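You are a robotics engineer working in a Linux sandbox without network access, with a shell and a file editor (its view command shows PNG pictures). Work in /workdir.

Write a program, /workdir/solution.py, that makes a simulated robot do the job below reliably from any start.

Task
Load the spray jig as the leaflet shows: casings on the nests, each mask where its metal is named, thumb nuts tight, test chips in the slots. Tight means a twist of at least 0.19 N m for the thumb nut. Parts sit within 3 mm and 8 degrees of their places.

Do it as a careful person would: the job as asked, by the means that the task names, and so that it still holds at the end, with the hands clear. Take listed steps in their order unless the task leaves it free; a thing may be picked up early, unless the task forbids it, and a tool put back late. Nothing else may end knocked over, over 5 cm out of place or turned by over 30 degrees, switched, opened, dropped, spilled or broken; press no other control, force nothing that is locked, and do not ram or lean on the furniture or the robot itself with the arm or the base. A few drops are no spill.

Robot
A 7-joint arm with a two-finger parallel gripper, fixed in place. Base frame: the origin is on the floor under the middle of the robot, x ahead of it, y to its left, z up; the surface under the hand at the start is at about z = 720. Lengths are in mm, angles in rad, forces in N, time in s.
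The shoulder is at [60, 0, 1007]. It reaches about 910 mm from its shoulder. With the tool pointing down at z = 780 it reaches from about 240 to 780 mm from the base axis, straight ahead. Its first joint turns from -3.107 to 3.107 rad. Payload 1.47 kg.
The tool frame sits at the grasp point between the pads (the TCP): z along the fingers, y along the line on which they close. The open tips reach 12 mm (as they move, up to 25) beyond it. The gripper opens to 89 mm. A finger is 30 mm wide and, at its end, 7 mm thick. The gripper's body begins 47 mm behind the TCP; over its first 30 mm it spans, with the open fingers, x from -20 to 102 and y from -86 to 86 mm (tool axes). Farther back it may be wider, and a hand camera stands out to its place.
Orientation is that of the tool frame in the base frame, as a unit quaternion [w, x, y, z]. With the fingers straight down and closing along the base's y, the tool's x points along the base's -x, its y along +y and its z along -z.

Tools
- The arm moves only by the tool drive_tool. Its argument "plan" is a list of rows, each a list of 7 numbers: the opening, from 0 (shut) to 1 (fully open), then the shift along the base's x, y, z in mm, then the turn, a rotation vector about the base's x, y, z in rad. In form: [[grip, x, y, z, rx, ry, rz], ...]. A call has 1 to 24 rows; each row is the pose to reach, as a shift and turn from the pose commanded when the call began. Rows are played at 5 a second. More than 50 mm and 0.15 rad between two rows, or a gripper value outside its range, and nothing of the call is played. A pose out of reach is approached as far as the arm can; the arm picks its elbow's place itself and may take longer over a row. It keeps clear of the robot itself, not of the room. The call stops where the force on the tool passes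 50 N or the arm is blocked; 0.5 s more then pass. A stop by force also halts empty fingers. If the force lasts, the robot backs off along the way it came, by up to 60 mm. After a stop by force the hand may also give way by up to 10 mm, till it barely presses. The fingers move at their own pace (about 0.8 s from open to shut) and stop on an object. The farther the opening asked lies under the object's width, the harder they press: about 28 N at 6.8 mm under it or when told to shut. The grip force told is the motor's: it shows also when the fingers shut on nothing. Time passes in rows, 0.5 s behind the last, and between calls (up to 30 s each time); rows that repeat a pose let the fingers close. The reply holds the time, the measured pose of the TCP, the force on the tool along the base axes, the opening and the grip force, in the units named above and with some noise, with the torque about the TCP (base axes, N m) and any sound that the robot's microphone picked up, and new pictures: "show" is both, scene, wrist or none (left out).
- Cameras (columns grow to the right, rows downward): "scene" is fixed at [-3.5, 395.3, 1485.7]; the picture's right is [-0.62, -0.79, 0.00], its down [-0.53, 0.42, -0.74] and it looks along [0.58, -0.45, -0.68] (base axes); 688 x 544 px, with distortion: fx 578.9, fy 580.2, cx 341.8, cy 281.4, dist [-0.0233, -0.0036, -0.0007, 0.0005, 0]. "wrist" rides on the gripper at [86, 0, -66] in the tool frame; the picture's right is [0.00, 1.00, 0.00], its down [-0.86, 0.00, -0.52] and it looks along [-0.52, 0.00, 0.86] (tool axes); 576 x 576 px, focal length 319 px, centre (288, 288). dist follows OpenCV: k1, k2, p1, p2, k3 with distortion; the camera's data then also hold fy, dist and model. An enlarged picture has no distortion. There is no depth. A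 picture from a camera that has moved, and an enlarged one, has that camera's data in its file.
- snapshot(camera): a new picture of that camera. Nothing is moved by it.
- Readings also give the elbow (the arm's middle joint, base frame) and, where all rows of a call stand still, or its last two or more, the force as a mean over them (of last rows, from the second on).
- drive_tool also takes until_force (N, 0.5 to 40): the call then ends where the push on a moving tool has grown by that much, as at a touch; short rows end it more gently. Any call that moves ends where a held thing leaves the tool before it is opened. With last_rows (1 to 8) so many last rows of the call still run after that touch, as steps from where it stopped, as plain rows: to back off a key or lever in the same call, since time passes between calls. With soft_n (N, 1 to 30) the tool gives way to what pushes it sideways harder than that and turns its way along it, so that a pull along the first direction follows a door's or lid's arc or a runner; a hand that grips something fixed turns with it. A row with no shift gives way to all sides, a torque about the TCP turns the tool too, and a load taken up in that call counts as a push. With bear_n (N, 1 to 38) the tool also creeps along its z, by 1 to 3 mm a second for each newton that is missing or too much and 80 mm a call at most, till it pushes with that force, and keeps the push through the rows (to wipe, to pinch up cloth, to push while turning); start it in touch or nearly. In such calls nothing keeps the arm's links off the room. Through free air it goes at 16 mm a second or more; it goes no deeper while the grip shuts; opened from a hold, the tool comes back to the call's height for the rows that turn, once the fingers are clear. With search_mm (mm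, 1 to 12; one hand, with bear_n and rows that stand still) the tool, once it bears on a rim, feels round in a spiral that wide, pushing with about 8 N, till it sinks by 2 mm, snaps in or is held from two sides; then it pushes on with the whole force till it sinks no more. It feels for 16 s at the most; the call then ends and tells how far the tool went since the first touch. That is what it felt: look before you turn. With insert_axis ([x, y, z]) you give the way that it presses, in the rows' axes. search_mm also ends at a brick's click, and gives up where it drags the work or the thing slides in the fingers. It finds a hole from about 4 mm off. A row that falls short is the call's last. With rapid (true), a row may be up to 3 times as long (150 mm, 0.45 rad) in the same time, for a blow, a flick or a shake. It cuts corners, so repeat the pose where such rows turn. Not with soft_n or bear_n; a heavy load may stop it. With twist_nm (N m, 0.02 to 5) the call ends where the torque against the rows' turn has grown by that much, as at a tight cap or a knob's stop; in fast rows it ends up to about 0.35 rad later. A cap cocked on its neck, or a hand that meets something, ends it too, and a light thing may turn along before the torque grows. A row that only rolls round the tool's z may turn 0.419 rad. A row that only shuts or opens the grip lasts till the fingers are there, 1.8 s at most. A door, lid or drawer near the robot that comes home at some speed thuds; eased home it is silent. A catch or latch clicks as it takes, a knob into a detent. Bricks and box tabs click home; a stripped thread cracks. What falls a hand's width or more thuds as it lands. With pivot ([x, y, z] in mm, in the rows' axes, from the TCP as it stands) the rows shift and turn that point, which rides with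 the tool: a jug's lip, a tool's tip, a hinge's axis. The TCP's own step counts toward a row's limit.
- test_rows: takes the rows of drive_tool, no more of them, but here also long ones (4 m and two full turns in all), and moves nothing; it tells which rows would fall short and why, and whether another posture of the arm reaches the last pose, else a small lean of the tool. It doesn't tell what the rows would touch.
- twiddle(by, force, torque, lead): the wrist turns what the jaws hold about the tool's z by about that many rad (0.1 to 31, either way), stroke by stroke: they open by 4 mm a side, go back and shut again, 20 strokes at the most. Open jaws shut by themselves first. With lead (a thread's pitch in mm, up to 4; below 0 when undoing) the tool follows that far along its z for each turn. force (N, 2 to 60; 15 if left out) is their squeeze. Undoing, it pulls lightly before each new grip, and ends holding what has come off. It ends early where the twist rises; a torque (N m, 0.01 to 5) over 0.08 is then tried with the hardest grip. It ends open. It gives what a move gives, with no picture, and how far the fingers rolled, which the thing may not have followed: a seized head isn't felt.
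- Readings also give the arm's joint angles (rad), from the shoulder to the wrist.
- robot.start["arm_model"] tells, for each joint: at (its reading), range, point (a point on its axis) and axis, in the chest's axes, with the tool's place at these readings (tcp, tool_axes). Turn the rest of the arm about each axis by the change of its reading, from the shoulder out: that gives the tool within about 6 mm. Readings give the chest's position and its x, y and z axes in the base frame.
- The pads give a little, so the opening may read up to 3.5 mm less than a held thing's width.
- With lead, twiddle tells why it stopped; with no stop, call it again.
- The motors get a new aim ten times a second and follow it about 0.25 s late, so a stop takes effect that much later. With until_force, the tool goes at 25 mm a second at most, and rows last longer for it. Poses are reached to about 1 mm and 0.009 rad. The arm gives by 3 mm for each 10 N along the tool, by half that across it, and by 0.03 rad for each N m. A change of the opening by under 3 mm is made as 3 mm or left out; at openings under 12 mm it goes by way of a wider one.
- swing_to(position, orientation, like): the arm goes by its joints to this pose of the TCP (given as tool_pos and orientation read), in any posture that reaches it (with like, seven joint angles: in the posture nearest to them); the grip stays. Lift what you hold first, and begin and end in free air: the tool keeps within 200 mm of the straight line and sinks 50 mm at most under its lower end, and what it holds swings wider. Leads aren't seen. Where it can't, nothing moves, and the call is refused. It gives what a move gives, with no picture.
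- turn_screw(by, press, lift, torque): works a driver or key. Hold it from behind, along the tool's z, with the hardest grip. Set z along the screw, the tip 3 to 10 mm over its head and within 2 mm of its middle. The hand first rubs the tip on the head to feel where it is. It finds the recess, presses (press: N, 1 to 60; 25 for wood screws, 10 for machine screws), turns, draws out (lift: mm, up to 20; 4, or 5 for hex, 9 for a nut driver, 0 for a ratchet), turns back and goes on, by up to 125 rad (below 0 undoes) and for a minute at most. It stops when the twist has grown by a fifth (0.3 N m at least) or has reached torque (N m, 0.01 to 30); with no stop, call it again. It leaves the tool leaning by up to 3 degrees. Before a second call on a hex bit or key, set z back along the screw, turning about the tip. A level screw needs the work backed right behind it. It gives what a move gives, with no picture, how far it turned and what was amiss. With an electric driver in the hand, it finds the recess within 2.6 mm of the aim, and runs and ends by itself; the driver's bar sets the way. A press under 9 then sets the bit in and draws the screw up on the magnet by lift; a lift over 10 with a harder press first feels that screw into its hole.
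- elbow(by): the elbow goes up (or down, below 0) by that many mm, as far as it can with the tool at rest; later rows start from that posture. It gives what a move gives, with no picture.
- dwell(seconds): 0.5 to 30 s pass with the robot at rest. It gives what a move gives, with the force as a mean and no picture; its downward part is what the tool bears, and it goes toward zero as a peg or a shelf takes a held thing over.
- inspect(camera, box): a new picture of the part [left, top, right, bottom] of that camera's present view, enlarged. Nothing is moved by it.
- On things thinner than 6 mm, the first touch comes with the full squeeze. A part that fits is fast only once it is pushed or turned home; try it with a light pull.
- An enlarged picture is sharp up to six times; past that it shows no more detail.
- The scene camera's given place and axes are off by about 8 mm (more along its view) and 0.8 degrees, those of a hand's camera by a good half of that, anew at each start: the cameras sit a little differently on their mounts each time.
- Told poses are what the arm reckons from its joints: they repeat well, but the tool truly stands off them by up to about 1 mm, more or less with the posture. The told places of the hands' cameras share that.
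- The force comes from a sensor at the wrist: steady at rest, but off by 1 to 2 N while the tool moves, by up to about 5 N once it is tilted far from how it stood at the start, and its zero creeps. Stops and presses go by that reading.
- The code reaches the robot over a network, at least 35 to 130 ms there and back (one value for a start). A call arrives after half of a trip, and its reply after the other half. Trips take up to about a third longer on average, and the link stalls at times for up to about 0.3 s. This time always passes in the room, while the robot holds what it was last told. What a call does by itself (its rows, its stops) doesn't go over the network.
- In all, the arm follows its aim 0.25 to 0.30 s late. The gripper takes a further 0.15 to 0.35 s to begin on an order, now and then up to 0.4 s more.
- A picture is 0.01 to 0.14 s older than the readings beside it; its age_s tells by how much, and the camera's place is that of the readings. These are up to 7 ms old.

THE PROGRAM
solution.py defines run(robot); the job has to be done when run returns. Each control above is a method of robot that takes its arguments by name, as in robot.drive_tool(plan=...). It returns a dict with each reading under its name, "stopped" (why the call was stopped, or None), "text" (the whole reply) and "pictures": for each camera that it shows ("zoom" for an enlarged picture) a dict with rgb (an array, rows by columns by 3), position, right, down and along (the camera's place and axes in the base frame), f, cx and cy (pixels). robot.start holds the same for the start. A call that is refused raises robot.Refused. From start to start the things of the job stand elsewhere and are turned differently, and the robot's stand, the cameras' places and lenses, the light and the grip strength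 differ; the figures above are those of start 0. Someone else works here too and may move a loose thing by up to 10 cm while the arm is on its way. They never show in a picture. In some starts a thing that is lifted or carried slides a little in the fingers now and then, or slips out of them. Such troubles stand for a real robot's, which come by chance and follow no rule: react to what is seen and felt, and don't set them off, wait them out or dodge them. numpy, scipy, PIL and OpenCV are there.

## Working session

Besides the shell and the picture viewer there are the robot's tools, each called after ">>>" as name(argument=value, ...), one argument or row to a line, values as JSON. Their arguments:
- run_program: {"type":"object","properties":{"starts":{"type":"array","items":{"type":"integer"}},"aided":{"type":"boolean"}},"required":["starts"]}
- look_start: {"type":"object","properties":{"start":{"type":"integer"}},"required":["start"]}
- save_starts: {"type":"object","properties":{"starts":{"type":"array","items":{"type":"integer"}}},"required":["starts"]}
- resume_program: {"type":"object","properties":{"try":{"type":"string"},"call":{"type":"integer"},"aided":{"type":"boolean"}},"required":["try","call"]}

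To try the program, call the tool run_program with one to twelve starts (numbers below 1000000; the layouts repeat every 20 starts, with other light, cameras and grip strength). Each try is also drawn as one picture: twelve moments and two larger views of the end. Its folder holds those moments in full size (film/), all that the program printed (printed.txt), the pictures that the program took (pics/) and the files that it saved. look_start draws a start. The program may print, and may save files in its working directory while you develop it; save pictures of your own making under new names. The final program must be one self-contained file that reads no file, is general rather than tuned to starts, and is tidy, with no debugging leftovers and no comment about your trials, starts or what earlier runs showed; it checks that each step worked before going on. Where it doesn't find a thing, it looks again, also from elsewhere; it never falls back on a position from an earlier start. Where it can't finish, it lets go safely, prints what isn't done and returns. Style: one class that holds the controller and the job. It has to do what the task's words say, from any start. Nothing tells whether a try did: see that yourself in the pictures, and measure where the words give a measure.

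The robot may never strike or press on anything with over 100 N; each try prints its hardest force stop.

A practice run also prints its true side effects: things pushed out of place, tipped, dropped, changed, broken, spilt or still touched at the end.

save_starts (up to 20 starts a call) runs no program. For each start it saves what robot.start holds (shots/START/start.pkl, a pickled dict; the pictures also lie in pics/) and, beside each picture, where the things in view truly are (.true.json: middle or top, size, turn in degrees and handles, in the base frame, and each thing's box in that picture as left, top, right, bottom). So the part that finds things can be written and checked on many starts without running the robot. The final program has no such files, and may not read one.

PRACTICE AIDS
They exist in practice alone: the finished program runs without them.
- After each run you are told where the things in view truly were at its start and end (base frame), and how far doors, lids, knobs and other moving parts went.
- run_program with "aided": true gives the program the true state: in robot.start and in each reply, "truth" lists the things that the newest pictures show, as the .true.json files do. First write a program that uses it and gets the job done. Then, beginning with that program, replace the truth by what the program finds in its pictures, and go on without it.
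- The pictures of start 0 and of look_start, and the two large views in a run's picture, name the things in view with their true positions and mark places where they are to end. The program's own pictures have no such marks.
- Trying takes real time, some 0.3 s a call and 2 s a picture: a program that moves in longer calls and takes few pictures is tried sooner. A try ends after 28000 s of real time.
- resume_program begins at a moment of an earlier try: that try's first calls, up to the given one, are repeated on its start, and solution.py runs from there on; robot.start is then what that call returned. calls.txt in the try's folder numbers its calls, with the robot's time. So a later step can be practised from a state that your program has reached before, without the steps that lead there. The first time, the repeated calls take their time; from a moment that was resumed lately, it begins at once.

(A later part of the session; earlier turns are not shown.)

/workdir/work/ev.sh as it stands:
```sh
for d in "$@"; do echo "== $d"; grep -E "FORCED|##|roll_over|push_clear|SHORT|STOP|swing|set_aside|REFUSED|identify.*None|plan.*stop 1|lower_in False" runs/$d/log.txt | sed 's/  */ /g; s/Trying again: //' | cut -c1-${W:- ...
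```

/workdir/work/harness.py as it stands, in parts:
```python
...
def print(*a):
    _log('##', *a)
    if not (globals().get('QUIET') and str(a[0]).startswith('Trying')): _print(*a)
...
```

>>> run_program(
  starts=[40,41,42,43,44,45,46,47,48,49],
)

```text
start 40: the program ran to its end; ended at 1091 s after 421 calls; force stops 0; side effects: none; picture: runs/042_start40/film.png
truly, at the start (base frame, mm): white casing middle [725.0, 290.0, 735.0], turned -82.0 degrees; white casing middle [725.0, 220.0, 735.0], turned -100.0 degrees; white casing middle [655.0, 290.0, 735.0], turned -87.0 degrees; white casing middle [655.0, 220.0, 735.0], turned 82.0 degrees; white casing middle [585.0, 290.0, 735.0], turned 95.0 degrees; white casing middle [585.0, 220.0, 735.0], turned 86.0 degrees; brass spray mask middle [665.0, -402.0, 739.0], turned -88.0 degrees; steel spray mask middle [665.0, -487.0, 739.0], turned -92.0 degrees; copper spray mask middle [665.0, -317.0, 739.0], turned -89.0 degrees; test chip middle [510.0, 280.0, 751.0], turned -90.0 degrees; test chip middle [510.0, 230.0, 751.0], turned -90.0 degrees; thumb nut middle [540.0, -315.0, 736.0], turned -90.0 degrees; thumb nut middle [540.0, -377.0, 736.0], turned -90.0 degrees; thumb nut middle [540.0, -439.0, 736.0], turned -90.0 degrees; spray jig middle [625.0, -105.0, 747.0], turned -90.0 degrees; spray jig board middle [625.0, -95.0, 733.0], turned -90.0 degrees
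truly, at the end (base frame, mm): white casing middle [658.0, -105.0, 750.0], turned -91.0 degrees; white casing middle [658.0, -20.0, 750.0], turned -90.0 degrees; white casing middle [658.0, -190.0, 750.0], turned -90.0 degrees; white casing middle [603.0, -20.0, 750.0], turned 90.0 degrees; white casing middle [602.0, -105.0, 750.0], turned 90.0 degrees; white casing middle [602.0, -190.0, 750.0], turned 90.0 degrees; brass spray mask middle [630.0, -20.0, 749.0], turned -91.0 degrees; steel spray mask middle [630.0, -105.0, 749.0], turned -91.0 degrees; copper spray mask middle [630.0, -190.0, 749.0], turned -90.0 degrees; test chip middle [631.0, 32.0, 760.0], turned 0.0 degrees; test chip middle [630.0, -242.0, 760.0], turned 180.0 degrees; thumb nut middle [630.0, -190.0, 768.0], turned -156.0 degrees; thumb nut middle [630.0, -105.0, 768.0], turned -133.0 degrees; thumb nut middle [630.0, -20.0, 768.0], turned -137.0 degrees; spray jig middle [625.0, -105.0, 747.0], turned -90.0 degrees; spray jig board middle [625.0, -95.0, 733.0], turned -90.0 degrees
The jig is loaded.

start 41: the program ran to its end; ended at 1107 s after 426 calls; force stops 0; side effects: none; picture: runs/042_start41/film.png
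truly, at the start (base frame, mm): white casing middle [725.0, 290.0, 735.0], turned -82.0 degrees; white casing middle [725.0, 220.0, 735.0], turned -100.0 degrees; white casing middle [655.0, 290.0, 735.0], turned -87.0 degrees; white casing middle [655.0, 220.0, 735.0], turned 82.0 degrees; white casing middle [585.0, 290.0, 735.0], turned 95.0 degrees; white casing middle [585.0, 220.0, 735.0], turned 86.0 degrees; steel spray mask middle [665.0, -487.0, 739.0], turned -92.0 degrees; test chip middle [510.0, 280.0, 751.0], turned -90.0 degrees; test chip middle [510.0, 230.0, 751.0], turned -90.0 degrees; thumb nut middle [540.0, -315.0, 736.0], turned -90.0 degrees; thumb nut middle [540.0, -377.0, 736.0], turned -90.0 degrees; thumb nut middle [540.0, -439.0, 736.0], turned -90.0 degrees
truly, at the end (base frame, mm): white casing middle [658.0, -105.0, 750.0], turned -90.0 degrees; white casing middle [658.0, -21.0, 750.0], turned -90.0 degrees; white casing middle [658.0, -190.0, 750.0], turned -90.0 degrees; white casing middle [602.0, -20.0, 750.0], turned 90.0 degrees; white casing middle [602.0, -105.0, 750.0], turned 90.0 degrees; white casing middle [602.0, -190.0, 750.0], turned 89.0 degrees; brass spray mask middle [630.0, -20.0, 749.0], turned -91.0 degrees; steel spray mask middle [630.0, -105.0, 749.0], turned -90.0 degrees; copper spray mask middle [630.0, -190.0, 749.0], turned -90.0 degrees; test chip middle [630.0, 32.0, 760.0], turned 0.0 degrees; test chip middle [630.0, -242.0, 760.0], turned 180.0 degrees; thumb nut middle [630.0, -190.0, 768.0], turned -148.0 degrees; thumb nut middle [630.0, -105.0, 768.0], turned -136.0 degrees; thumb nut middle [630.0, -20.0, 768.0], turned -135.0 degrees; spray jig middle [625.0, -105.0, 747.0], turned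 -90.0 degrees; spray jig board middle [625.0, -95.0, 733.0], turned -90.0 degrees
The jig is loaded.

start 42: the program ran to its end; ended at 1075 s after 429 calls; force stops 0; side effects: none; picture: runs/042_start42/film.png
truly, at the start (base frame, mm): white casing middle [725.0, 290.0, 735.0], turned -82.0 degrees; white casing middle [725.0, 220.0, 735.0], turned -100.0 degrees; white casing middle [655.0, 290.0, 735.0], turned -87.0 degrees; white casing middle [655.0, 220.0, 735.0], turned 82.0 degrees; white casing middle [585.0, 290.0, 735.0], turned 95.0 degrees; white casing middle [585.0, 220.0, 735.0], turned 86.0 degrees; brass spray mask middle [665.0, -402.0, 739.0], turned -88.0 degrees; steel spray mask middle [665.0, -487.0, 739.0], turned -92.0 degrees; copper spray mask middle [665.0, -317.0, 739.0], turned -89.0 degrees; test chip middle [510.0, 280.0, 751.0], turned -90.0 degrees; test chip middle [510.0, 230.0, 751.0], turned -90.0 degrees; thumb nut middle [540.0, -315.0, 736.0], turned -90.0 degrees; thumb nut middle [540.0, -377.0, 736.0], turned -90.0 degrees; thumb nut middle [540.0, -439.0, 736.0], turned -90.0 degrees
truly, at the end (base frame, mm): white casing middle [657.0, -105.0, 750.0], turned -90.0 degrees; white casing middle [657.0, -20.0, 750.0], turned -91.0 degrees; white casing middle [657.0, -190.0, 750.0], turned -90.0 degrees; white casing middle [602.0, -20.0, 750.0], turned 90.0 degrees; white casing middle [601.0, -105.0, 750.0], turned 90.0 degrees; white casing middle [602.0, -190.0, 750.0], turned 90.0 degrees; brass spray mask middle [629.0, -20.0, 749.0], turned -91.0 degrees; steel spray mask middle [630.0, -105.0, 749.0], turned -91.0 degrees; copper spray mask middle [629.0, -190.0, 749.0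], turned -90.0 degrees; test chip middle [630.0, 32.0, 760.0], turned 0.0 degrees; test chip middle [630.0, -242.0, 760.0], turned -180.0 degrees; thumb nut middle [629.0, -190.0, 768.0], turned -160.0 degrees; thumb nut middle [629.0, -105.0, 768.0], turned -133.0 degrees; thumb nut middle [629.0, -20.0, 768.0], turned -158.0 degrees; spray jig middle [624.0, -105.0, 747.0], turned -90.0 degrees; spray jig board middle [625.0, -95.0, 733.0], turned -90.0 degrees
The jig is loaded.

start 43: the program ran to its end; ended at 1126 s after 437 calls; force stops 0; side effects: none; picture: runs/042_start43/film.png
truly, at the start (base frame, mm): white casing middle [725.0, 290.0, 735.0], turned -82.0 degrees; white casing middle [725.0, 220.0, 735.0], turned -100.0 degrees; white casing middle [655.0, 290.0, 735.0], turned -87.0 degrees; white casing middle [655.0, 220.0, 735.0], turned 82.0 degrees; white casing middle [585.0, 290.0, 735.0], turned 95.0 degrees; white casing middle [585.0, 220.0, 735.0], turned 86.0 degrees; brass spray mask middle [665.0, -402.0, 739.0], turned -88.0 degrees; steel spray mask middle [665.0, -487.0, 739.0], turned -92.0 degrees; copper spray mask middle [665.0, -317.0, 739.0], turned -89.0 degrees; test chip middle [510.0, 280.0, 751.0], turned -90.0 degrees; test chip middle [510.0, 230.0, 751.0], turned -90.0 degrees; thumb nut middle [540.0, -315.0, 736.0], turned -90.0 degrees; thumb nut middle [540.0, -377.0, 736.0], turned -90.0 degrees; thumb nut middle [540.0, -439.0, 736.0], turned -90.0 degrees
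truly, at the end (base frame, mm): white casing middle [658.0, -106.0, 750.0], turned -90.0 degrees; white casing middle [657.0, -190.0, 750.0], turned -91.0 degrees; white casing middle [658.0, -21.0, 750.0], turned -90.0 degrees; white casing middle [602.0, -20.0, 750.0], turned 90.0 degrees; white casing middle [603.0, -105.0, 750.0], turned 89.0 degrees; white casing middle [603.0, -190.0, 750.0], turned 90.0 degrees; brass spray mask middle [630.0, -20.0, 749.0], turned -91.0 degrees; steel spray mask middle [631.0, -106.0, 749.0], turned -90.0 degrees; copper spray mask middle [630.0, -191.0, 749.0], turned -90.0 degrees; test chip middle [631.0, 32.0, 760.0], turned 0.0 degrees; test chip middle [630.0, -243.0, 760.0], turned 180.0 degrees; thumb nut middle [630.0, -190.0, 768.0], turned -154.0 degrees; thumb nut middle [630.0, -105.0, 768.0], turned -176.0 degrees; thumb nut middle [630.0, -20.0, 768.0], turned -141.0 degrees; spray jig middle [625.0, -105.0, 747.0], turned -90.0 degrees; spray jig board middle [625.0, -95.0, 733.0], turned -90.0 degrees
The jig is loaded.

start 44: the program ran to its end; ended at 1112 s after 423 calls; force stops 0; side effects: none; picture: runs/042_start44/film.png
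truly, at the start (base frame, mm): white casing middle [725.0, 290.0, 735.0], turned -82.0 degrees; white casing middle [725.0, 220.0, 735.0], turned -100.0 degrees; white casing middle [655.0, 290.0, 735.0], turned -87.0 degrees; white casing middle [655.0, 220.0, 735.0], turned 82.0 degrees; white casing middle [585.0, 290.0, 735.0], turned 95.0 degrees; white casing middle [585.0, 220.0, 735.0], turned 86.0 degrees; brass spray mask middle [665.0, -402.0, 739.0], turned -88.0 degrees; steel spray mask middle [665.0, -487.0, 739.0], turned -92.0 degrees; copper spray mask middle [665.0, -317.0, 739.0], turned -89.0 degrees; test chip middle [510.0, 280.0, 751.0], turned -90.0 degrees; test chip middle [510.0, 230.0, 751.0], turned -90.0 degrees; thumb nut middle [540.0, -315.0, 736.0], turned -90.0 degrees; thumb nut middle [540.0, -377.0, 736.0], turned -90.0 degrees; thumb nut middle [540.0, -439.0, 736.0], turned -90.0 degrees
truly, at the end (base frame, mm): white casing middle [658.0, -105.0, 750.0], turned -90.0 degrees; white casing middle [658.0, -20.0, 750.0], turned -90.0 degrees; white casing middle [658.0, -190.0, 750.0], turned -90.0 degrees; white casing middle [602.0, -20.0, 750.0], turned 90.0 degrees; white casing middle [602.0, -105.0, 750.0], turned 90.0 degrees; white casing middle [602.0, -190.0, 750.0], turned 90.0 degrees; brass spray mask middle [630.0, -20.0, 749.0], turned -91.0 degrees; steel spray mask middle [630.0, -105.0, 749.0], turned -90.0 degrees; copper spray mask middle [630.0, -190.0, 749.0], turned -91.0 degrees; test chip middle [630.0, 32.0, 760.0], turned 0.0 degrees; test chip middle [630.0, -242.0, 760.0], turned -180.0 degrees; thumb nut middle [630.0, -190.0, 768.0], turned -153.0 degrees; thumb nut middle [630.0, -105.0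, 768.0], turned -134.0 degrees; thumb nut middle [630.0, -20.0, 768.0], turned -141.0 degrees; spray jig middle [625.0, -105.0, 747.0], turned -90.0 degrees; spray jig board middle [625.0, -95.0, 733.0], turned -90.0 degrees
The jig is loaded.

start 45: the program ran to its end; ended at 1094 s after 426 calls; force stops 0; side effects: none; picture: runs/042_start45/film.png
truly, at the start (base frame, mm): white casing middle [725.0, 290.0, 735.0], turned -82.0 degrees; white casing middle [725.0, 220.0, 735.0], turned -100.0 degrees; white casing middle [655.0, 290.0, 735.0], turned -87.0 degrees; white casing middle [655.0, 220.0, 735.0], turned 82.0 degrees; white casing middle [585.0, 290.0, 735.0], turned 95.0 degrees; white casing middle [585.0, 220.0, 735.0], turned 86.0 degrees; brass spray mask middle [665.0, -402.0, 739.0], turned -88.0 degrees; steel spray mask middle [665.0, -487.0, 739.0], turned -92.0 degrees; copper spray mask middle [665.0, -317.0, 739.0], turned -89.0 degrees; test chip middle [510.0, 280.0, 751.0], turned -90.0 degrees; test chip middle [510.0, 230.0, 751.0], turned -90.0 degrees; thumb nut middle [540.0, -315.0, 736.0], turned -90.0 degrees; thumb nut middle [540.0, -377.0, 736.0], turned -90.0 degrees; thumb nut middle [540.0, -439.0, 736.0], turned -90.0 degrees; spray jig middle [625.0, -105.0, 747.0], turned -90.0 degrees; spray jig board middle [625.0, -95.0, 733.0], turned -90.0 degrees
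truly, at the end (base frame, mm): white casing middle [658.0, -105.0, 750.0], turned -90.0 degrees; white casing middle [658.0, -20.0, 750.0], turned -89.0 degrees; white casing middle [658.0, -190.0, 750.0], turned -90.0 degrees; white casing middle [602.0, -20.0, 750.0], turned 89.0 degrees; white casing middle [602.0, -105.0, 750.0], turned 89.0 degrees; white casing middle [602.0, -190.0, 750.0], turned 90.0 degrees; brass spray mask middle [630.0, -20.0, 749.0], turned -91.0 degrees; steel spray mask middle [630.0, -105.0, 749.0], turned -91.0 degrees; copper spray mask middle [630.0, -190.0, 749.0], turned -90.0 degrees; test chip middle [630.0, 32.0, 760.0], turned 0.0 degrees; test chip middle [630.0, -242.0, 760.0], turned 180.0 degrees; thumb nut middle [630.0, -190.0, 768.0], turned -158.0 degrees; thumb nut middle [630.0, -105.0, 768.0], turned -168.0 degrees; thumb nut middle [630.0, -20.0, 768.0], turned -158.0 degrees; spray jig middle [625.0, -105.0, 747.0], turned -90.0 degrees; spray jig board middle [625.0, -95.0, 733.0], turned -90.0 degrees
The jig is loaded.

start 46: the program ran to its end; ended at 1112 s after 421 calls; force stops 0; side effects: none; picture: runs/042_start46/film.png
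truly, at the start (base frame, mm): white casing middle [725.0, 290.0, 735.0], turned -82.0 degrees; white casing middle [725.0, 220.0, 735.0], turned -100.0 degrees; white casing middle [655.0, 290.0, 735.0], turned -87.0 degrees; white casing middle [655.0, 220.0, 735.0], turned 82.0 degrees; white casing middle [585.0, 290.0, 735.0], turned 95.0 degrees; white casing middle [585.0, 220.0, 735.0], turned 86.0 degrees; brass spray mask middle [665.0, -402.0, 739.0], turned -88.0 degrees; steel spray mask middle [665.0, -487.0, 739.0], turned -92.0 degrees; copper spray mask middle [665.0, -317.0, 739.0], turned -89.0 degrees; test chip middle [510.0, 280.0, 751.0], turned -90.0 degrees; test chip middle [510.0, 230.0, 751.0], turned -90.0 degrees; thumb nut middle [540.0, -315.0, 736.0], turned -90.0 degrees; thumb nut middle [540.0, -377.0, 736.0], turned -90.0 degrees; thumb nut middle [540.0, -439.0, 736.0], turned -90.0 degrees; spray jig middle [625.0, -105.0, 747.0], turned -90.0 degrees; spray jig board middle [625.0, -95.0, 733.0], turned -90.0 degrees
truly, at the end (base frame, mm): white casing middle [657.0, -105.0, 750.0], turned -90.0 degrees; white casing middle [657.0, -20.0, 750.0], turned -90.0 degrees; white casing middle [658.0, -190.0, 750.0], turned -90.0 degrees; white casing middle [602.0, -20.0, 750.0], turned 90.0 degrees; white casing middle [602.0, -105.0, 750.0], turned 90.0 degrees; white casing middle [602.0, -190.0, 750.0], turned 90.0 degrees; brass spray mask middle [629.0, -20.0, 749.0], turned -90.0 degrees; steel spray mask middle [630.0, -105.0, 749.0], turned -90.0 degrees; copper spray mask middle [630.0, -190.0, 749.0], turned -90.0 degrees; test chip middle [629.0, 32.0, 760.0], turned 1.0 degrees; test chip middle [630.0,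 -241.0, 760.0], turned -180.0 degrees; thumb nut middle [630.0, -190.0, 768.0], turned -152.0 degrees; thumb nut middle [630.0, -105.0, 768.0], turned -141.0 degrees; thumb nut middle [629.0, -20.0, 768.0], turned -142.0 degrees; spray jig middle [625.0, -105.0, 747.0], turned -90.0 degrees; spray jig board middle [625.0, -95.0, 733.0], turned -90.0 degrees
The jig is loaded.

start 47: the program ran to its end; ended at 1144 s after 463 calls; force stops 0; side effects: none; picture: runs/042_start47/film.png
truly, at the start (base frame, mm): white casing middle [725.0, 290.0, 735.0], turned -82.0 degrees; white casing middle [725.0, 220.0, 735.0], turned -100.0 degrees; white casing middle [655.0, 290.0, 735.0], turned -87.0 degrees; white casing middle [655.0, 220.0, 735.0], turned 82.0 degrees; white casing middle [585.0, 290.0, 735.0], turned 95.0 degrees; white casing middle [585.0, 220.0, 735.0], turned 86.0 degrees; brass spray mask middle [665.0, -402.0, 739.0], turned -88.0 degrees; steel spray mask middle [665.0, -487.0, 739.0], turned -92.0 degrees; copper spray mask middle [665.0, -317.0, 739.0], turned -89.0 degrees; test chip middle [510.0, 280.0, 751.0], turned -90.0 degrees; test chip middle [510.0, 230.0, 751.0], turned -90.0 degrees; thumb nut middle [540.0, -315.0, 736.0], turned -90.0 degrees; thumb nut middle [540.0, -377.0, 736.0], turned -90.0 degrees; thumb nut middle [540.0, -439.0, 736.0], turned -90.0 degrees; spray jig middle [625.0, -105.0, 747.0], turned -90.0 degrees; spray jig board middle [625.0, -95.0, 733.0], turned -90.0 degrees
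truly, at the end (base frame, mm): white casing middle [658.0, -105.0, 750.0], turned -90.0 degrees; white casing middle [658.0, -20.0, 750.0], turned -90.0 degrees; white casing middle [658.0, -190.0, 750.0], turned -90.0 degrees; white casing middle [602.0, -20.0, 750.0], turned 89.0 degrees; white casing middle [602.0, -105.0, 750.0], turned 89.0 degrees; white casing middle [602.0, -190.0, 750.0], turned 90.0 degrees; brass spray mask middle [630.0, -20.0, 749.0], turned -91.0 degrees; steel spray mask middle [630.0, -105.0, 749.0], turned -91.0 degrees; copper spray mask middle [630.0, -191.0, 749.0], turned -90.0 degrees; test chip middle [630.0, 31.0, 760.0], turned 0.0 degrees; test chip middle [629.0, -243.0, 760.0], turned 180.0 degrees; thumb nut middle [630.0, -190.0, 768.0], turned -140.0 degrees; thumb nut middle [630.0, -105.0, 768.0], turned -141.0 degrees; thumb nut middle [630.0, -20.0, 768.0], turned -142.0 degrees; spray jig middle [625.0, -105.0, 747.0], turned -90.0 degrees; spray jig board middle [625.0, -95.0, 733.0], turned -90.0 degrees
Trying again: the casing slipped out of the fingers
Trying again: the casing slipped out of the fingers
The jig is loaded.

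start 48: the program ran to its end; ended at 1178 s after 476 calls; force stops 0; side effects: none; picture: runs/042_start48/film.png
truly, at the start (base frame, mm): white casing middle [725.0, 290.0, 735.0], turned -82.0 degrees; white casing middle [725.0, 220.0, 735.0], turned -100.0 degrees; white casing middle [655.0, 290.0, 735.0], turned -87.0 degrees; white casing middle [655.0, 220.0, 735.0], turned 82.0 degrees; white casing middle [585.0, 290.0, 735.0], turned 95.0 degrees; white casing middle [585.0, 220.0, 735.0], turned 86.0 degrees; brass spray mask middle [665.0, -402.0, 739.0], turned -88.0 degrees; steel spray mask middle [665.0, -487.0, 739.0], turned -92.0 degrees; copper spray mask middle [665.0, -317.0, 739.0], turned -89.0 degrees; test chip middle [510.0, 280.0, 751.0], turned -90.0 degrees; test chip middle [510.0, 230.0, 751.0], turned -90.0 degrees; thumb nut middle [540.0, -315.0, 736.0], turned -90.0 degrees; thumb nut middle [540.0, -377.0, 736.0], turned -90.0 degrees; thumb nut middle [540.0, -439.0, 736.0], turned -90.0 degrees
truly, at the end (base frame, mm): white casing middle [658.0, -105.0, 750.0], turned -90.0 degrees; white casing middle [657.0, -20.0, 750.0], turned -90.0 degrees; white casing middle [658.0, -190.0, 750.0], turned -89.0 degrees; white casing middle [602.0, -20.0, 750.0], turned 90.0 degrees; white casing middle [602.0, -105.0, 750.0], turned 90.0 degrees; white casing middle [602.0, -190.0, 750.0], turned 90.0 degrees; brass spray mask middle [630.0, -20.0, 749.0], turned -91.0 degrees; steel spray mask middle [630.0, -105.0, 749.0], turned -91.0 degrees; copper spray mask middle [629.0, -190.0, 749.0], turned -90.0 degrees; test chip middle [630.0, 33.0, 760.0], turned 0.0 degrees; test chip middle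 [629.0, -242.0, 760.0], turned 180.0 degrees; thumb nut middle [630.0, -190.0, 768.0], turned -139.0 degrees; thumb nut middle [630.0, -105.0, 768.0], turned -126.0 degrees; thumb nut middle [630.0, -20.0, 768.0], turned -149.0 degrees; spray jig middle [625.0, -105.0, 747.0], turned -90.0 degrees; spray jig board middle [625.0, -95.0, 733.0], turned -90.0 degrees
Trying again: the brass mask slipped out of the fingers
Trying again: the brass mask was set down to be gripped anew
The jig is loaded.

start 49: the program ran to its end; ended at 1210 s after 495 calls; force stops 0; side effects: none; picture: runs/042_start49/film.png
truly, at the start (base frame, mm): white casing middle [725.0, 290.0, 735.0], turned -82.0 degrees; white casing middle [725.0, 220.0, 735.0], turned -100.0 degrees; white casing middle [655.0, 290.0, 735.0], turned -87.0 degrees; white casing middle [655.0, 220.0, 735.0], turned 82.0 degrees; white casing middle [585.0, 290.0, 735.0], turned 95.0 degrees; white casing middle [585.0, 220.0, 735.0], turned 86.0 degrees; brass spray mask middle [665.0, -402.0, 739.0], turned -88.0 degrees; steel spray mask middle [665.0, -487.0, 739.0], turned -92.0 degrees; copper spray mask middle [665.0, -317.0, 739.0], turned -89.0 degrees; test chip middle [510.0, 280.0, 751.0], turned -90.0 degrees; test chip middle [510.0, 230.0, 751.0], turned -90.0 degrees; thumb nut middle [540.0, -315.0, 736.0], turned -90.0 degrees; thumb nut middle [540.0, -377.0, 736.0], turned -90.0 degrees; thumb nut middle [540.0, -439.0, 736.0], turned -90.0 degrees; spray jig middle [625.0, -105.0, 747.0], turned -90.0 degrees; spray jig board middle [625.0, -95.0, 733.0], turned -90.0 degrees
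truly, at the end (base frame, mm): white casing middle [658.0, -105.0, 750.0], turned -90.0 degrees; white casing middle [658.0, -20.0, 750.0], turned -90.0 degrees; white casing middle [658.0, -190.0, 750.0], turned -91.0 degrees; white casing middle [602.0, -20.0, 750.0], turned 90.0 degrees; white casing middle [602.0, -105.0, 750.0], turned 90.0 degrees; white casing middle [602.0, -190.0, 750.0], turned 90.0 degrees; brass spray mask middle [630.0, -20.0, 749.0], turned -91.0 degrees; steel spray mask middle [630.0, -105.0, 749.0], turned -91.0 degrees; copper spray mask middle [630.0, -190.0, 749.0], turned -91.0 degrees; test chip middle [631.0, 31.0, 760.0], turned 0.0 degrees; test chip middle [630.0, -242.0, 760.0], turned 180.0 degrees; thumb nut middle [630.0, -190.0, 768.0], turned -157.0 degrees; thumb nut middle [630.0, -105.0, 768.0], turned -136.0 degrees; thumb nut middle [630.0, -20.0, 768.0], turned -136.0 degrees; spray jig middle [625.0, -105.0, 747.0], turned -90.0 degrees; spray jig board middle [625.0, -95.0, 733.0], turned -90.0 degrees
Trying again: the casing is not as it was
Trying again: the test chip has shifted in the fingers
Trying again: the arm fell short of a pose
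The jig is loaded.
```

```bash
cd /workdir; cp work/vis.py work/vis_042.py; cp work/ctl.py work/ctl_042.py; W=170 sh work/ev.sh 042_start4{0,1,2,3,4,5,6,7,8,9} | head -70; grep -h "twist" runs/042*/log.txt | awk '{print $2, $5}' | sort | awk '{s[$1]=s[$1]" "$2} END{for(k in s) print k, s[k]}' | cut -c1-600
```

```text
== 042_start40
54/27 swing [-0.063, 0.286, 0.628, 1.751, -0.087, 1.283, 0.586] -> [-0.396, -0.056, 0.19, 2.173, 0.106, 0.735, -0.274]
339/233 drive SHORT [ 0.1 0.2 -7.7 0.16 0.36 0.38] [-0.428, 0.475, 0.22, 2.253, 0.021, 0.033, -0.272] [-5.0, 0.8, 4.9] clock: 338.8 | tool_pos: [604.0, -105.4, 766.8] | o
377/262 drive SHORT [-0.1 0. -5. -0. -0. 0. ] [-0.302, 0.649, -0.024, 1.639, 0.016, 0.867, 1.052] [2.7, -0.9, -6.0] clock: 377.2 | tool_pos: [629.9, -190.6, 793.8] | orie
833/351 drive SHORT [ 0. 0. -5. -0.16 -0.04 -0. ] [0.117, 0.545, -0.171, 1.833, 0.136, 0.756, 0.904] [3.6, 0.2, -5.3] clock: 833.3 | tool_pos: [629.8, -20.9, 794.4] | ori
## The jig is loaded.
== 042_start41
236/167 swing [-1.107, -0.223, 0.857, 2.377, 0.546, 0.532, -0.651] -> [-0.113, -0.08, 0.042, 2.229, 0.035, 0.693, -0.098]
356/255 drive SHORT [ 0. 0.1 -5. -0.11 0.23 -0.5 ] [-0.099, 0.67, -0.272, 1.632, 0.22, 0.885, 0.888] [5.0, -0.8, -2.9] clock: 356.1 | tool_pos: [630.3, -190.7, 794.4] | o
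829/350 drive SHORT [ 0. 0. -5. -0.1 0.06 -0. ] [0.136, 0.555, -0.195, 1.815, 0.154, 0.778, 0.972] [2.3, -1.0, -4.6] clock: 829.2 | tool_pos: [630.1, -21.1, 794.9] | orie
## The jig is loaded.
== 042_start42
10/5 swing [0.51, -0.089, -0.668, 2.215, -0.01, 0.696, -0.159] -> [-0.278, -0.07, 0.106, 2.213, 0.089, 0.7, -0.23]
44/27 swing [-0.431, 0.016, 0.752, 2.084, -0.15, 0.768, 0.412] -> [-0.307, -0.038, 0.096, 2.145, 0.103, 0.744, -0.279]
244/173 swing [-0.833, -0.161, 0.595, 2.377, 0.41, 0.482, -0.545] -> [-0.323, -0.04, 0.117, 2.149, 0.096, 0.742, -0.269]
267/190 drive SHORT [-0.1 0. -7.9 0.11 -0. 0.46] [-0.298, 0.696, -0.03, 1.658, 0.03, 0.789, -0.347] [-0.7, 0.4, 6.0] clock: 266.6 | tool_pos: [629.8, -190.8, 764.4] | ori
362/263 drive SHORT [ 0. 0.1 -5. -0.07 -0.09 0. ] [-0.12, 0.661, -0.241, 1.639, 0.175, 0.873, 0.93] [3.2, -0.9, -6.1] clock: 361.9 | tool_pos: [630.1, -190.3, 794.8] | or
820/359 drive SHORT [-0.1 0. -5. 0. 0. 0. ] [0.113, 0.562, -0.171, 1.794, 0.129, 0.808, 0.991] [5.6, 0.2, -4.2] clock: 819.8 | tool_pos: [629.5, -20.4, 794.2] | orientati
## The jig is loaded.
== 042_start43
12/7 swing [-0.62, -0.136, 0.96, 2.215, 0.016, 0.723, 0.342] -> [-0.463, -0.154, 0.267, 2.295, 0.148, 0.705, -0.29]
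42/27 swing [-0.326, -0.028, 0.648, 2.154, -0.115, 0.724, 0.398] -> [-0.328, -0.065, 0.113, 2.201, 0.11, 0.716, -0.291]
140/94 drive SHORT [-0.1 -0.5 -6.6 -0.13 -0.08 -0.47] [-0.421, 0.731, 0.133, 1.599, -0.122, 0.78, 0.318] [-1.7, 0.5, 7.1] clock: 139.6 | tool_pos: [651.8, -191.3, 769.7] 
244/172 swing [-0.929, -0.18, 0.684, 2.379, 0.459, 0.501, -0.583] -> [-0.34, -0.063, 0.126, 2.199, 0.108, 0.719, -0.283]
## The jig is loaded.
== 042_start44
44/25 swing [-0.403, 0.019, 0.735, 2.11, -0.161, 0.737, 0.435] -> [-0.298, -0.04, 0.099, 2.18, 0.099, 0.709, -0.267]
255/173 swing [-0.826, -0.169, 0.597, 2.384, 0.398, 0.489, -0.522] -> [-0.335, -0.04, 0.134, 2.175, 0.101, 0.714, -0.271]
379/261 drive SHORT [ 0. 0.1 -5. -0.07 -0.09 -0.16] [-0.12, 0.667, -0.243, 1.632, 0.188, 0.881, 0.937] [4.8, -2.9, -3.9] clock: 378.7 | tool_pos: [630.9, -189.8, 794.6] |
847/353 drive SHORT [-0.1 0. -5. -0.06 -0.1 -0. ] [0.129, 0.553, -0.183, 1.82, 0.14, 0.768, 0.979] [5.0, -1.4, -4.0] clock: 846.8 | tool_pos: [630.2, -20.0, 793.3] | orie
## The jig is loaded.
== 042_start45
11/5 swing [0.855, -0.145, -1.03, 2.217, -0.103, 0.709, -0.127] -> [-0.326, -0.079, 0.126, 2.222, 0.105, 0.702, -0.272]
37/21 swing [-0.724, 0.454, 0.635, 1.56, -0.283, 1.223, -1.438] -> [-0.421, -0.04, 0.211, 2.189, 0.112, 0.705, -0.283]
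252/170 swing [-0.789, 0.485, 0.724, 1.59, -0.223, 1.061, -0.569] -> [-0.412, -0.042, 0.204, 2.192, 0.106, 0.698, -0.274]
609/309 drive SHORT [-0.1 0. -5. -0.04 0.16 0. ] [-0.017, 0.597, -0.188, 1.742, 0.136, 0.831, 0.782] [4.5, -1.1, -3.9] clock: 609.1 | tool_pos: [630.7, -105.8, 794.3] | o
834/356 drive SHORT [-0.2 0. -5. 0.04 -0.16 0.06] [0.112, 0.541, -0.169, 1.848, 0.161, 0.735, 0.923] [5.7, -1.3, -3.3] clock: 834.5 | tool_pos: [629.4, -20.5, 792.7] | or
## The jig is loaded.
== 042_start46
11/5 swing [0.979, -0.099, -1.147, 2.182, -0.059, 0.703, -0.14] -> [-0.164, -0.04, -0.026, 2.18, 0.084, 0.709, -0.244]
48/27 swing [-0.398, 0.047, 0.721, 2.1, -0.187, 0.731, 0.438] -> [-0.639, -0.014, 0.435, 2.161, 0.106, 0.7, -0.279]
63/31 swing [-0.138, 0.309, 0.712, 1.742, -0.129, 1.297, 0.616] -> [-0.257, -0.014, 0.054, 2.164, 0.093, 0.696, -0.264]
399/265 drive SHORT [-0.1 0. -5. 0. 0. -0. ] [-0.208, 0.635, -0.129, 1.674, 0.084, 0.826, 0.944] [5.7, -2.0, -4.1] clock: 399.2 | tool_pos: [629.8, -189.1, 794.2] | orien
## The jig is loaded.
== 042_start47
10/5 swing [0.925, -0.171, -1.045, 2.227, -0.161, 0.707, -0.031] -> [-0.281, -0.084, 0.127, 2.229, 0.093, 0.698, -0.216]
36/21 swing [-0.714, 0.459, 0.637, 1.553, -0.286, 1.225, -1.429] -> [-0.374, -0.04, 0.178, 2.176, 0.093, 0.71, -0.253]
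STOP [534.0, -3.7, 772.5] [-0.1, -0.1, 0.2] stopped in row 7: the held thing left the tool; the commanded pose is now the measured one
## the casing slipped out of the fingers
STOP [702.6, -153.6, 793.6] [-0.1, -0.6, 0.8] stopped in row 17: the held thing left the tool; the commanded pose is now the measured one
## the casing slipped out of the fingers
252/164 swing [-0.916, -0.178, 0.686, 2.381, 0.445, 0.494, -0.564] -> [-0.311, -0.037, 0.112, 2.175, 0.098, 0.712, -0.264]
666/350 drive SHORT [ 0. 0. -5. -0.1 0.06 -0. ] [0.002, 0.576, -0.208, 1.791, 0.155, 0.773, 0.817] [2.8, 0.0, -5.1] clock: 666.2 | tool_pos: [629.3, -105.0, 793.5] | orie
888/393 drive SHORT [ 0. 0. -5. 0. -0. 0.1] [0.113, 0.553, -0.173, 1.82, 0.157, 0.773, 0.916] [2.3, 0.7, -5.6] clock: 888.4 | tool_pos: [629.7, -20.6, 793.4] | orientatio
## The jig is loaded.
== 042_start48
24/13 swing [0.382, 0.405, -0.637, 1.625, 0.257, 1.194, 1.093] -> [-0.077, 0.003, -0.124, 2.131, 0.096, 0.716, -0.265]
STOP [665.9, -155.7, 804.9] [0.1, 2.5, -0.6] stopped in row 7: the held thing left the tool; the commanded pose is now the measured one
## the brass mask slipped out of the fingers
301/210 plan brass mask [ 677.3 -182.9 762.2 -20. 17.8 -0.9] -> [648.9 179.6 738.5 0. 0. 0. ] stop 1 54 [0. 0. 2.] in [-0.2 0. 14.9] head/lean [(0.1, -0.23), (0.0, 0.09)]
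## the brass mask was set down to be gripped anew
918/406 drive SHORT [-0.1 0. -5. 0.13 -0.22 -0. ] [0.15, 0.569, -0.208, 1.785, 0.141, 0.817, 0.991] [5.7, -0.3, -4.4] clock: 918.3 | tool_pos: [630.5, -20.3, 795.4] | ori
## The jig is loaded.
== 042_start49
10/5 swing [1.124, 0.176, -1.398, 2.084, 0.361, 0.759, -0.473] -> [-0.04, 0.035, -0.188, 2.091, 0.115, 0.728, -0.298]
## the casing is not as it was
162/111 swing [-0.035, 0.764, 0.773, 1.15, -0.511, 1.414, -0.848] -> [-0.304, -0.028, 0.115, 2.199, 0.098, 0.679, -0.258]
273/189 swing [-0.855, -0.173, 0.634, 2.382, 0.408, 0.487, -0.527] -> [-0.316, -0.03, 0.127, 2.201, 0.089, 0.677, -0.248]
396/280 drive SHORT [-0.1 0. -5. 0. 0. 0. ] [-0.099, 0.668, -0.265, 1.63, 0.199, 0.887, 0.944] [4.9, -2.1, -3.6] clock: 396.3 | tool_pos: [630.8, -189.1, 795.1] | orienta
## the test chip has shifted in the fingers
twiddle  791.1] 791.2] 791.4] 791.4] 791.4] 791.7] 791.8] 791.9] 792.0] 792.0] 792.0] 792.1] 792.1] 792.1] 792.1] 792.2] 792.2] 792.2] 792.2] 792.2] 792.5] 792.5] 792.6] 792.7] 792.8] 792.9] 792.9] 793.0] 793.0] 793.0] 793.1] 793.1] 793.1] 793.1] 793.2] 793.2] 793.2] 793.3] 793.6] 793.6] 793.8] 794.1] 794.2]
0.32  -0.01 -0.01 -0.03 -0.03 -0.05 -0.06 -0.07 -0.1 -0.1 -0.12 -0.12 -0.14 -0.16 -0.17 -0.18 -0.18 -0.19 -0.19 -0.19 -0.2 -0.2 -0.2 -0.21 0.0 0.01 0.1
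0.34  -0.01 -0.02 -0.02 -0.03 -0.03 -0.04 -0.04 -0.04 -0.05 -0.06 -0.06 -0.07 -0.07 -0.08 -0.08 -0.09 -0.09 -0.09 -0.1 -0.1 -0.1 -0.15 -0.15 -0.16 -0.16 -0.17 -0.17 -0.17 -0.17 -0.2 -0.21 -0.24 0.0 0.0 0.0 0.02 0.02 0.02 0.04 0.05 0.13 0.13 0.15 0.17 0.22 0.22 0.26
```

```bash
cd /workdir && grep -n "shifted in the fingers" -B12 -A32 runs/042_start49/log.txt | cut -c1-220
```

```text
182-1057/399 pick op 23.9 23.3 err [-0.05  0.    0.36 -0.   -0.11 -0.04]
183-1070/408 see_in_hand [-0.09 -0.   -0.76  0.24 -0.44 -0.24] [0.9  0.81 0.44 0.93 0.92 0.91]
184-1070/409 follow [ 0.34  0.8   0.16  0.    0.   -0.01] [0.66 0.66]
185-1076/412 feel_to [0.11 0.09 3.09] [-0.2, 0.7, -0.1]
186-1076/412 lower_in True [0.11 0.09 0.59] [-0.2, 0.7, -0.1]
187-1078/415 sits True [ 0.37 -0.5   0.67 -0.97 -0.37 -0.49] [0.85]
188-@ 415 transfer
189-1078/415 plan test chip [510.2 280.6 751.3   0.    0.   89.7] -> [630.9  33.1 760.3   0.    0.  179.8] stop 0 24 [ 0.  0. 12.] in [ 0.  -0.  28.9] head/lean [(-0.01, -0.0), (1.57, -0.0)]
190-1083/418 see_again [-0.18  0.1   0.    0.    0.    1.45] [0.97 0.98]
191-1090/423 pick op 23.9 19.4 err [ 0.08  0.   -0.04 -0.11 -0.   -0.01]
192-1101/431 see_in_hand [ 20.09   1.78  -2.28  -5.   -40.72  -0.7 ] [0.88 0.93 0.86 0.91 0.89]
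193-1101/432 follow [ 0.03 -0.11 -0.01  0.    0.    0.24] [0.52 0.52]
194:## Trying again: the test chip has shifted in the fingers
195-@ 432 recover
196-1114/440 feel_to [ 0.42 -0.34  9.73] [0.0, 1.5, 0.8]
197-1117/442 set_aside [ 626.   240.3  727.9   90.1   -0.  -149.9]
198-1123/446 drive SHORT [ 10.85 -13.77 -13.91 -11.59  42.01 113.  ] [0.571, 1.307, 0.12, 0.412, -0.524, 1.922, -0.744] [-0.6, 0.8, -0.6] clock: 1123.1 | tool_pos: [616.8, 250.7, 827.5] | orientation: [0.186, 0.75, 0.582
199-1124/447 drive SHORT [  7.85 -15.17 -13.61 -10.18  41.08 110.36] [0.564, 1.33, 0.126, 0.361, -0.506, 1.951, -0.712] [-0.3, 0.8, -0.6] clock: 1123.9 | tool_pos: [613.8, 249.3, 827.8] | orientation: [0.176, 0.767, 0.56
200-## Trying again: the arm fell short of a pose
201-@ 447 recover
202-1139/457 follow [-0.06  0.22  0.11  0.    0.    0.04] [1. 1.]
203-1163/463 follow [0. 0. 0. 0. 0. 0.] [0.32 0.32]
204-1163/463 identify test chip [629. 227. 738.] [628.8 231.1 730.2 -90.6   1.5  24.3] [0.99 0.98]
205-1163/463 laid_to_rest [628.8 231.1 729.7 -90.    0.   24.3] [0.98 0.99]
206-1163/463 search_near test chip True (array([628.8, 231.1, 729.7, -90. ,   0. ,  24.3]), False)
207-1163/463 take_stock tes:629,231,24 [0.94 0.94 1.   1.   0.99 1.   1.   1.   0.99 0.46 0.44 0.32 0.25 0.32 0.32 0.31 0.3  0.32 0.99 0.99]
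208-1169/465 follow [ 0.22 -0.62  0.    0.    0.    0.05] [0.94 0.95]
209-1169/465 sits True [-0.35  1.4   0.59  2.28 -0.11  0.67] [0.98]
210-1169/465 sits True [ 0.5   0.04  0.22 -1.43  0.21 -0.68] [0.99]
211-1169/465 sits True [ 0.26 -0.17  0.78  1.08 -0.22 -0.63] [0.99]
212-1169/465 sits True [ 0.02  0.16  0.81  0.57  0.19 -0.48] [1.]
213-1169/465 sits True [-0.11  0.13  0.54 -3.89 -1.43 -0.42] [0.81]
214-1169/465 sits True [ 0.    0.14  0.48 -0.21  1.02 -0.03] [0.93]
215-1169/465 sits True [ 0.01  0.08  0.36  1.32 -1.12  0.16] [0.88]
216-1169/465 check_jig [-0.187, 0.054, 0.01, 2.471, 0.436, 0.187, -0.586]
217-@ 465 transfer
218-1169/465 plan test chip [628.8 231.1 729.7 -90.    0.   24.3] -> [630.4  32.2 760.3   0.    0.   -0. ] stop 0 24 [ 0.  0. 12.] in [-7.7 -0.  38.1] head/lean [(-1.15, 1.2), (-1.57, -0.37)]
219-1175/468 see_again [-0.05 -0.68  0.    0.    0.   -0.3 ] [0.99 0.99]
220-1179/471 feel_to [0.09 0.11 4.45] [0.3, 1.6, 0.6]
221-1182/473 pick op 23.9 20.1 err [-0.61  0.    0.62  0.21 -0.08  0.  ]
222-1193/481 see_in_hand [-0.35 -0.12  0.1  -0.22 -1.75  0.17] [1. 1. 1. 1. 1. 1.]
223-1193/482 follow [ 0.05  0.34 -0.11  0.    0.   -0.02] [0.84 0.84]
224-1198/485 lower_in True [ 0.46  0.3  -0.63] [-0.1, 1.6, 2.5]
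225-1201/488 sits True [ 0.42 -1.16  0.47 -1.94 -0.02 -0.57] [0.96]
226-1205/490 swing [0.475, 0.464, -0.738, 1.59, 0.66, 1.34, 1.147] -> [-0.103, -0.03, -0.086, 2.201, 0.086, 0.679, -0.246]
```

```bash
cd /workdir && ls runs/042_start48 | grep -v state; cat work/h_verify.py; grep -l -i "verify" runs/*/log.txt runs/*/printed.txt 2>/dev/null | head -30; grep -E "twiddle|twist|tighten|catch" runs/042_start48/log.txt | cut -c1-210
```

```text
calls.txt
film
film.png
log.txt
meta.pkl
pics
printed.txt
solution.py
def HOOK(j):
    f = j.tighten
    def g(t):
        r = f(t)
        if r:
            idle = np.mean([j.drive([j.aim]) and j.reading['ft_torque'][2] for _ in range(3)]); j.jaws(0); v = []
            for _ in range(3): j.drive([nudged(j.aim, turn=-0.025 * Z)]); v.append(j.reading['ft_torque'][2] - idle)
            _log('  verify', np.array(v), j.reading['opening']); j.jaws(36)
        return r
    j.tighten = g
runs/021_start12/log.txt
runs/021_start13/log.txt
runs/021_start15/log.txt
runs/021_start2/log.txt
runs/021_start3/log.txt
runs/021_start5/log.txt
runs/021_start7/log.txt
runs/021_start9/log.txt
459/314 catch_thread True [  -0.71   -0.39   20.58 -139.4   113.52   -0.18] [1.2, -0.2, 0.1]
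527/317 twiddle [629.8, -190.4, 789.5] 17.802 7 [-0.1, 0.7, -0.1] q7 2.82 op 37.3 None
589/319 twiddle [630.0, -190.6, 792.6] 15.708 6 [0.1, 0.4, -0.3] q7 2.813 op 37.3 None
613/321 twiddle [630.8, -190.3, 792.5] 0.768 2 [-0.1, 0.4, -0.4] q7 -0.143 op 37.3 the twist at the wrist rose to the torque asked for
  twist 0.34 24.4 26.1 0.0 
622/325 tighten False [ 630.8 -190.8  792.9  179.9    0.2  -64. ] 35.6
640/327 twiddle [630.4, -189.9, 792.2] 1.955 3 [-0.1, 0.3, -0.2] q7 2.1 op 37.3 the twist at the wrist rose to the torque asked for
  twist 0.32 23.9 26.0 -0.12 stopped in row 5: the torque grew by the amount asked; the commanded p
  twist 0.32 24.4 26.2 0.01 stopped in row 3: the torque grew by the amount asked; the commanded p
654/334 tighten True [ 630.3 -190.3  793.   179.9    0.2  -29.3] 35.2
698/366 catch_thread True [  -0.97   -0.87   20.97 -157.63   84.49   -1.61] [1.4, -0.5, 0.5]
767/369 twiddle [629.8, -105.1, 790.6] 18.151 7 [-0.3, 0.3, -0.4] q7 2.908 op 36.1 None
830/371 twiddle [630.1, -105.0, 790.9] 15.708 6 [-0.2, 0.4, -0.5] q7 2.913 op 37.3 None
866/373 twiddle [630.1, -105.5, 791.1] 3.194 4 [0.0, 0.4, -0.4] q7 0.323 op 37.3 the twist at the wrist rose to the torque asked for
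  twist 0.34 23.9 25.7 -0.07 stopped in row 20: the torque grew by the amount asked; the commanded 
  twist 0.34 23.9 25.9 -0.2 stopped in row 3: the torque grew by the amount asked; the commanded p
882/380 tighten True [ 630.4 -105.4  792.8  179.9    0.1  -59. ] 36.3
918/406 catch_thread True [ -0.27  -0.31  21.23 151.87 -95.12  -0.89] [5.7, -0.3, -4.4]
986/409 twiddle [630.8, -20.5, 791.7] 17.977 7 [0.1, 0.6, -0.4] q7 3.035 op 37.3 None
1049/411 twiddle [629.8, -20.4, 791.9] 15.533 6 [-0.1, 0.3, -0.4] q7 2.875 op 36.3 None
1086/413 twiddle [630.2, -20.0, 792.7] 3.84 4 [-0.2, 0.2, -0.7] q7 -0.093 op 37.3 the twist at the wrist rose to the torque asked for
  twist 0.34 24.4 26.0 -0.01 stopped in row 17: the torque grew by the amount asked; the commanded 
  twist 0.34 24.4 26.1 -0.03 stopped in row 3: the torque grew by the amount asked; the commanded p
1101/420 tighten True [630.4 -20.3 792.7 179.9  -0.1 -38.9] 35.6
```

```bash
cd /workdir && for d in 2 3 5 7 9 12 13 15; do echo -n "$d: "; grep -h "verify" runs/021_start$d/log.txt | sed 's/  verify//' | tr '\n' ' '; echo; done; diff <(sed -n '/def screw_down/,/^def run/p' runs/021_start2/solution.py | head -60) <(sed -n '/def screw_down/,/^def run/p' work/ctl.py) | head -60; grep -n FINAL_TW runs/021_start2/solution.py; grep -m3 "twist_nm" runs/042_start48/calls.txt | cut -c1-300
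```

```text
2:  [0.4  0.37 0.42] 24.3  [0.38 0.32 0.41] 24.3  [0.28 0.33 0.42] 24.9 
3:  [0.42 0.37 0.44] 24.4  [0.26 0.35 0.37] 24.0  [0.28 0.37 0.36] 24.0 
5:  [0.42 0.39 0.43] 24.4  [0.24 0.3  0.27] 24.4  [0.28 0.35 0.33] 24.4 
7:  [0.4  0.36 0.28] 25.2  [0.3  0.24 0.22] 25.9  [0.34 0.35 0.4 ] 24.8 
9:  [0.23 0.36 0.3 ] 24.0  [0.24 0.34 0.37] 25.2  [0.26 0.29 0.33] 24.0 
12:  [0.23 0.29 0.29] 24.4  [0.33 0.35 0.29] 24.4  [0.28 0.34 0.37] 24.4 
13:  [0.2  0.34 0.39] 24.5  [0.18 0.32 0.29] 24.5  [0.2  0.31 0.35] 24.5 
15:  [0.2  0.28 0.3 ] 24.5  [0.35 0.36 0.26] 24.5  [0.34 0.32 0.28] 24.5 
436:FINAL_TWISTS = (0.34, 0.32, 0.3)     # N m, well over the 0.19 asked for; the lower ones for a weak grip
1335:        twists = list(FINAL_TWISTS)
```

```bash
cd /workdir && sed -n '376,383p' runs/042_start48/calls.txt | cut -c1-200; cat > solution.py <<'E'
import numpy as np
def run(robot):
    g = robot.start['opening'] / 89
    idle = np.mean([robot.drive_tool(plan=[[g,0,0,0,0,0,0]]*2)['ft_torque'][2] for _ in range(3)])
    r = robot.drive_tool(plan=[[0,0,0,0,0,0,0]]*3)
    v = []
    for _ in range(12):
        r = robot.drive_tool(plan=[[0,0,0,0,0,0,-0.015]]*2); v.append(round(r['ft_torque'][2] - idle, 3))
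    print(idle, v, r['opening'], r['gripper_force'])
    robot.drive_tool(plan=[[0.42,0,0,0,0,0,0]]*3)
    robot.drive_tool(plan=[[0.42,0,0,40,0,0,0]]*3)
E
```

```text
376 875.8 s drive_tool
377 877.2 s drive_tool
378 878.9 s drive_tool
379 880.1 s drive_tool
380 881.7 s drive_tool
381 882.7 s drive_tool
382 884.1 s drive_tool
383 884.2 s snapshot
```

>>> resume_program(
  try="042_start48",
  call=380,
)

```text
start 48: the program ran to its end; ended at 902 s after 18 calls; force stops 0; side effects: none; picture: runs/043_start48/film.png
truly, at the start (base frame, mm): white casing middle [725.0, 290.0, 735.0], turned -82.0 degrees; white casing middle [725.0, 220.0, 735.0], turned -100.0 degrees; white casing middle [655.0, 290.0, 735.0], turned -87.0 degrees; white casing middle [655.0, 220.0, 735.0], turned 82.0 degrees; white casing middle [585.0, 290.0, 735.0], turned 95.0 degrees; white casing middle [585.0, 220.0, 735.0], turned 86.0 degrees; brass spray mask middle [665.0, -402.0, 739.0], turned -88.0 degrees; steel spray mask middle [665.0, -487.0, 739.0], turned -92.0 degrees; copper spray mask middle [665.0, -317.0, 739.0], turned -89.0 degrees; test chip middle [510.0, 280.0, 751.0], turned -90.0 degrees; test chip middle [510.0, 230.0, 751.0], turned -90.0 degrees; thumb nut middle [540.0, -315.0, 736.0], turned -90.0 degrees; thumb nut middle [540.0, -377.0, 736.0], turned -90.0 degrees; thumb nut middle [540.0, -439.0, 736.0], turned -90.0 degrees
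truly, at the end (base frame, mm): white casing middle [658.0, -105.0, 750.0], turned -90.0 degrees; white casing middle [658.0, -190.0, 750.0], turned -89.0 degrees; white casing middle [603.0, -20.0, 750.0], turned 90.0 degrees; white casing middle [602.0, -105.0, 750.0], turned 90.0 degrees; white casing middle [602.0, -190.0, 750.0], turned 90.0 degrees; brass spray mask middle [630.0, -20.0, 749.0], turned -90.0 degrees; steel spray mask middle [630.0, -105.0, 749.0], turned -91.0 degrees; copper spray mask middle [629.0, -190.0, 749.0], turned -90.0 degrees; test chip middle [510.0, 280.0, 751.0], turned -90.0 degrees; test chip middle [510.0, 230.0, 751.0], turned -90.0 degrees; thumb nut middle [630.0, -190.0, 768.0], turned -140.0 degrees; thumb nut middle [630.0, -105.0, 768.0], turned -133.0 degrees; thumb nut middle [540.0, -439.0, 736.0], turned -90.0 degrees; spray jig middle [625.0, -105.0, 747.0], turned -90.0 degrees; spray jig board middle [625.0, -95.0, 733.0], turned -90.0 degrees; leaflet middle [942.0, -195.0, 853.0], turned -92.0 degrees
-0.02 [np.float64(0.19), np.float64(0.29), np.float64(0.25), np.float64(0.24), np.float64(0.26), np.float64(0.24), np.float64(0.32), np.float64(0.26), np.float64(0.33), np.float64(0.28), np.float64(0.36), np.float64(0.29)] 24.4 25.3
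```

```bash
cd /workdir && cat > solution.py <<'E'
import numpy as np
def run(robot):
    g = robot.start['opening'] / 89
    idle = np.mean([robot.drive_tool(plan=[[g,0,0,0,0,0,0]]*2)['ft_torque'][2] for _ in range(3)])
    r = robot.drive_tool(plan=[[0,0,0,0,0,0,0]]*3); print('closed', r['ft_torque'][2] - idle)
    for step, n in ((0.03, 20), (-0.03, 22)):
        v = []
        for _ in range(n):
            r = robot.drive_tool(plan=[[0,0,0,0,0,0,step]]); v.append('%.2f/%.1f' % (r['ft_torque'][2] - idle, r['opening']))
        print(*v)
    robot.drive_tool(plan=[[0.42,0,0,0,0,0,0]]*3)
    robot.drive_tool(plan=[[0.42,0,0,40,0,0,0]]*3)
E
```

```text
(no output)
```

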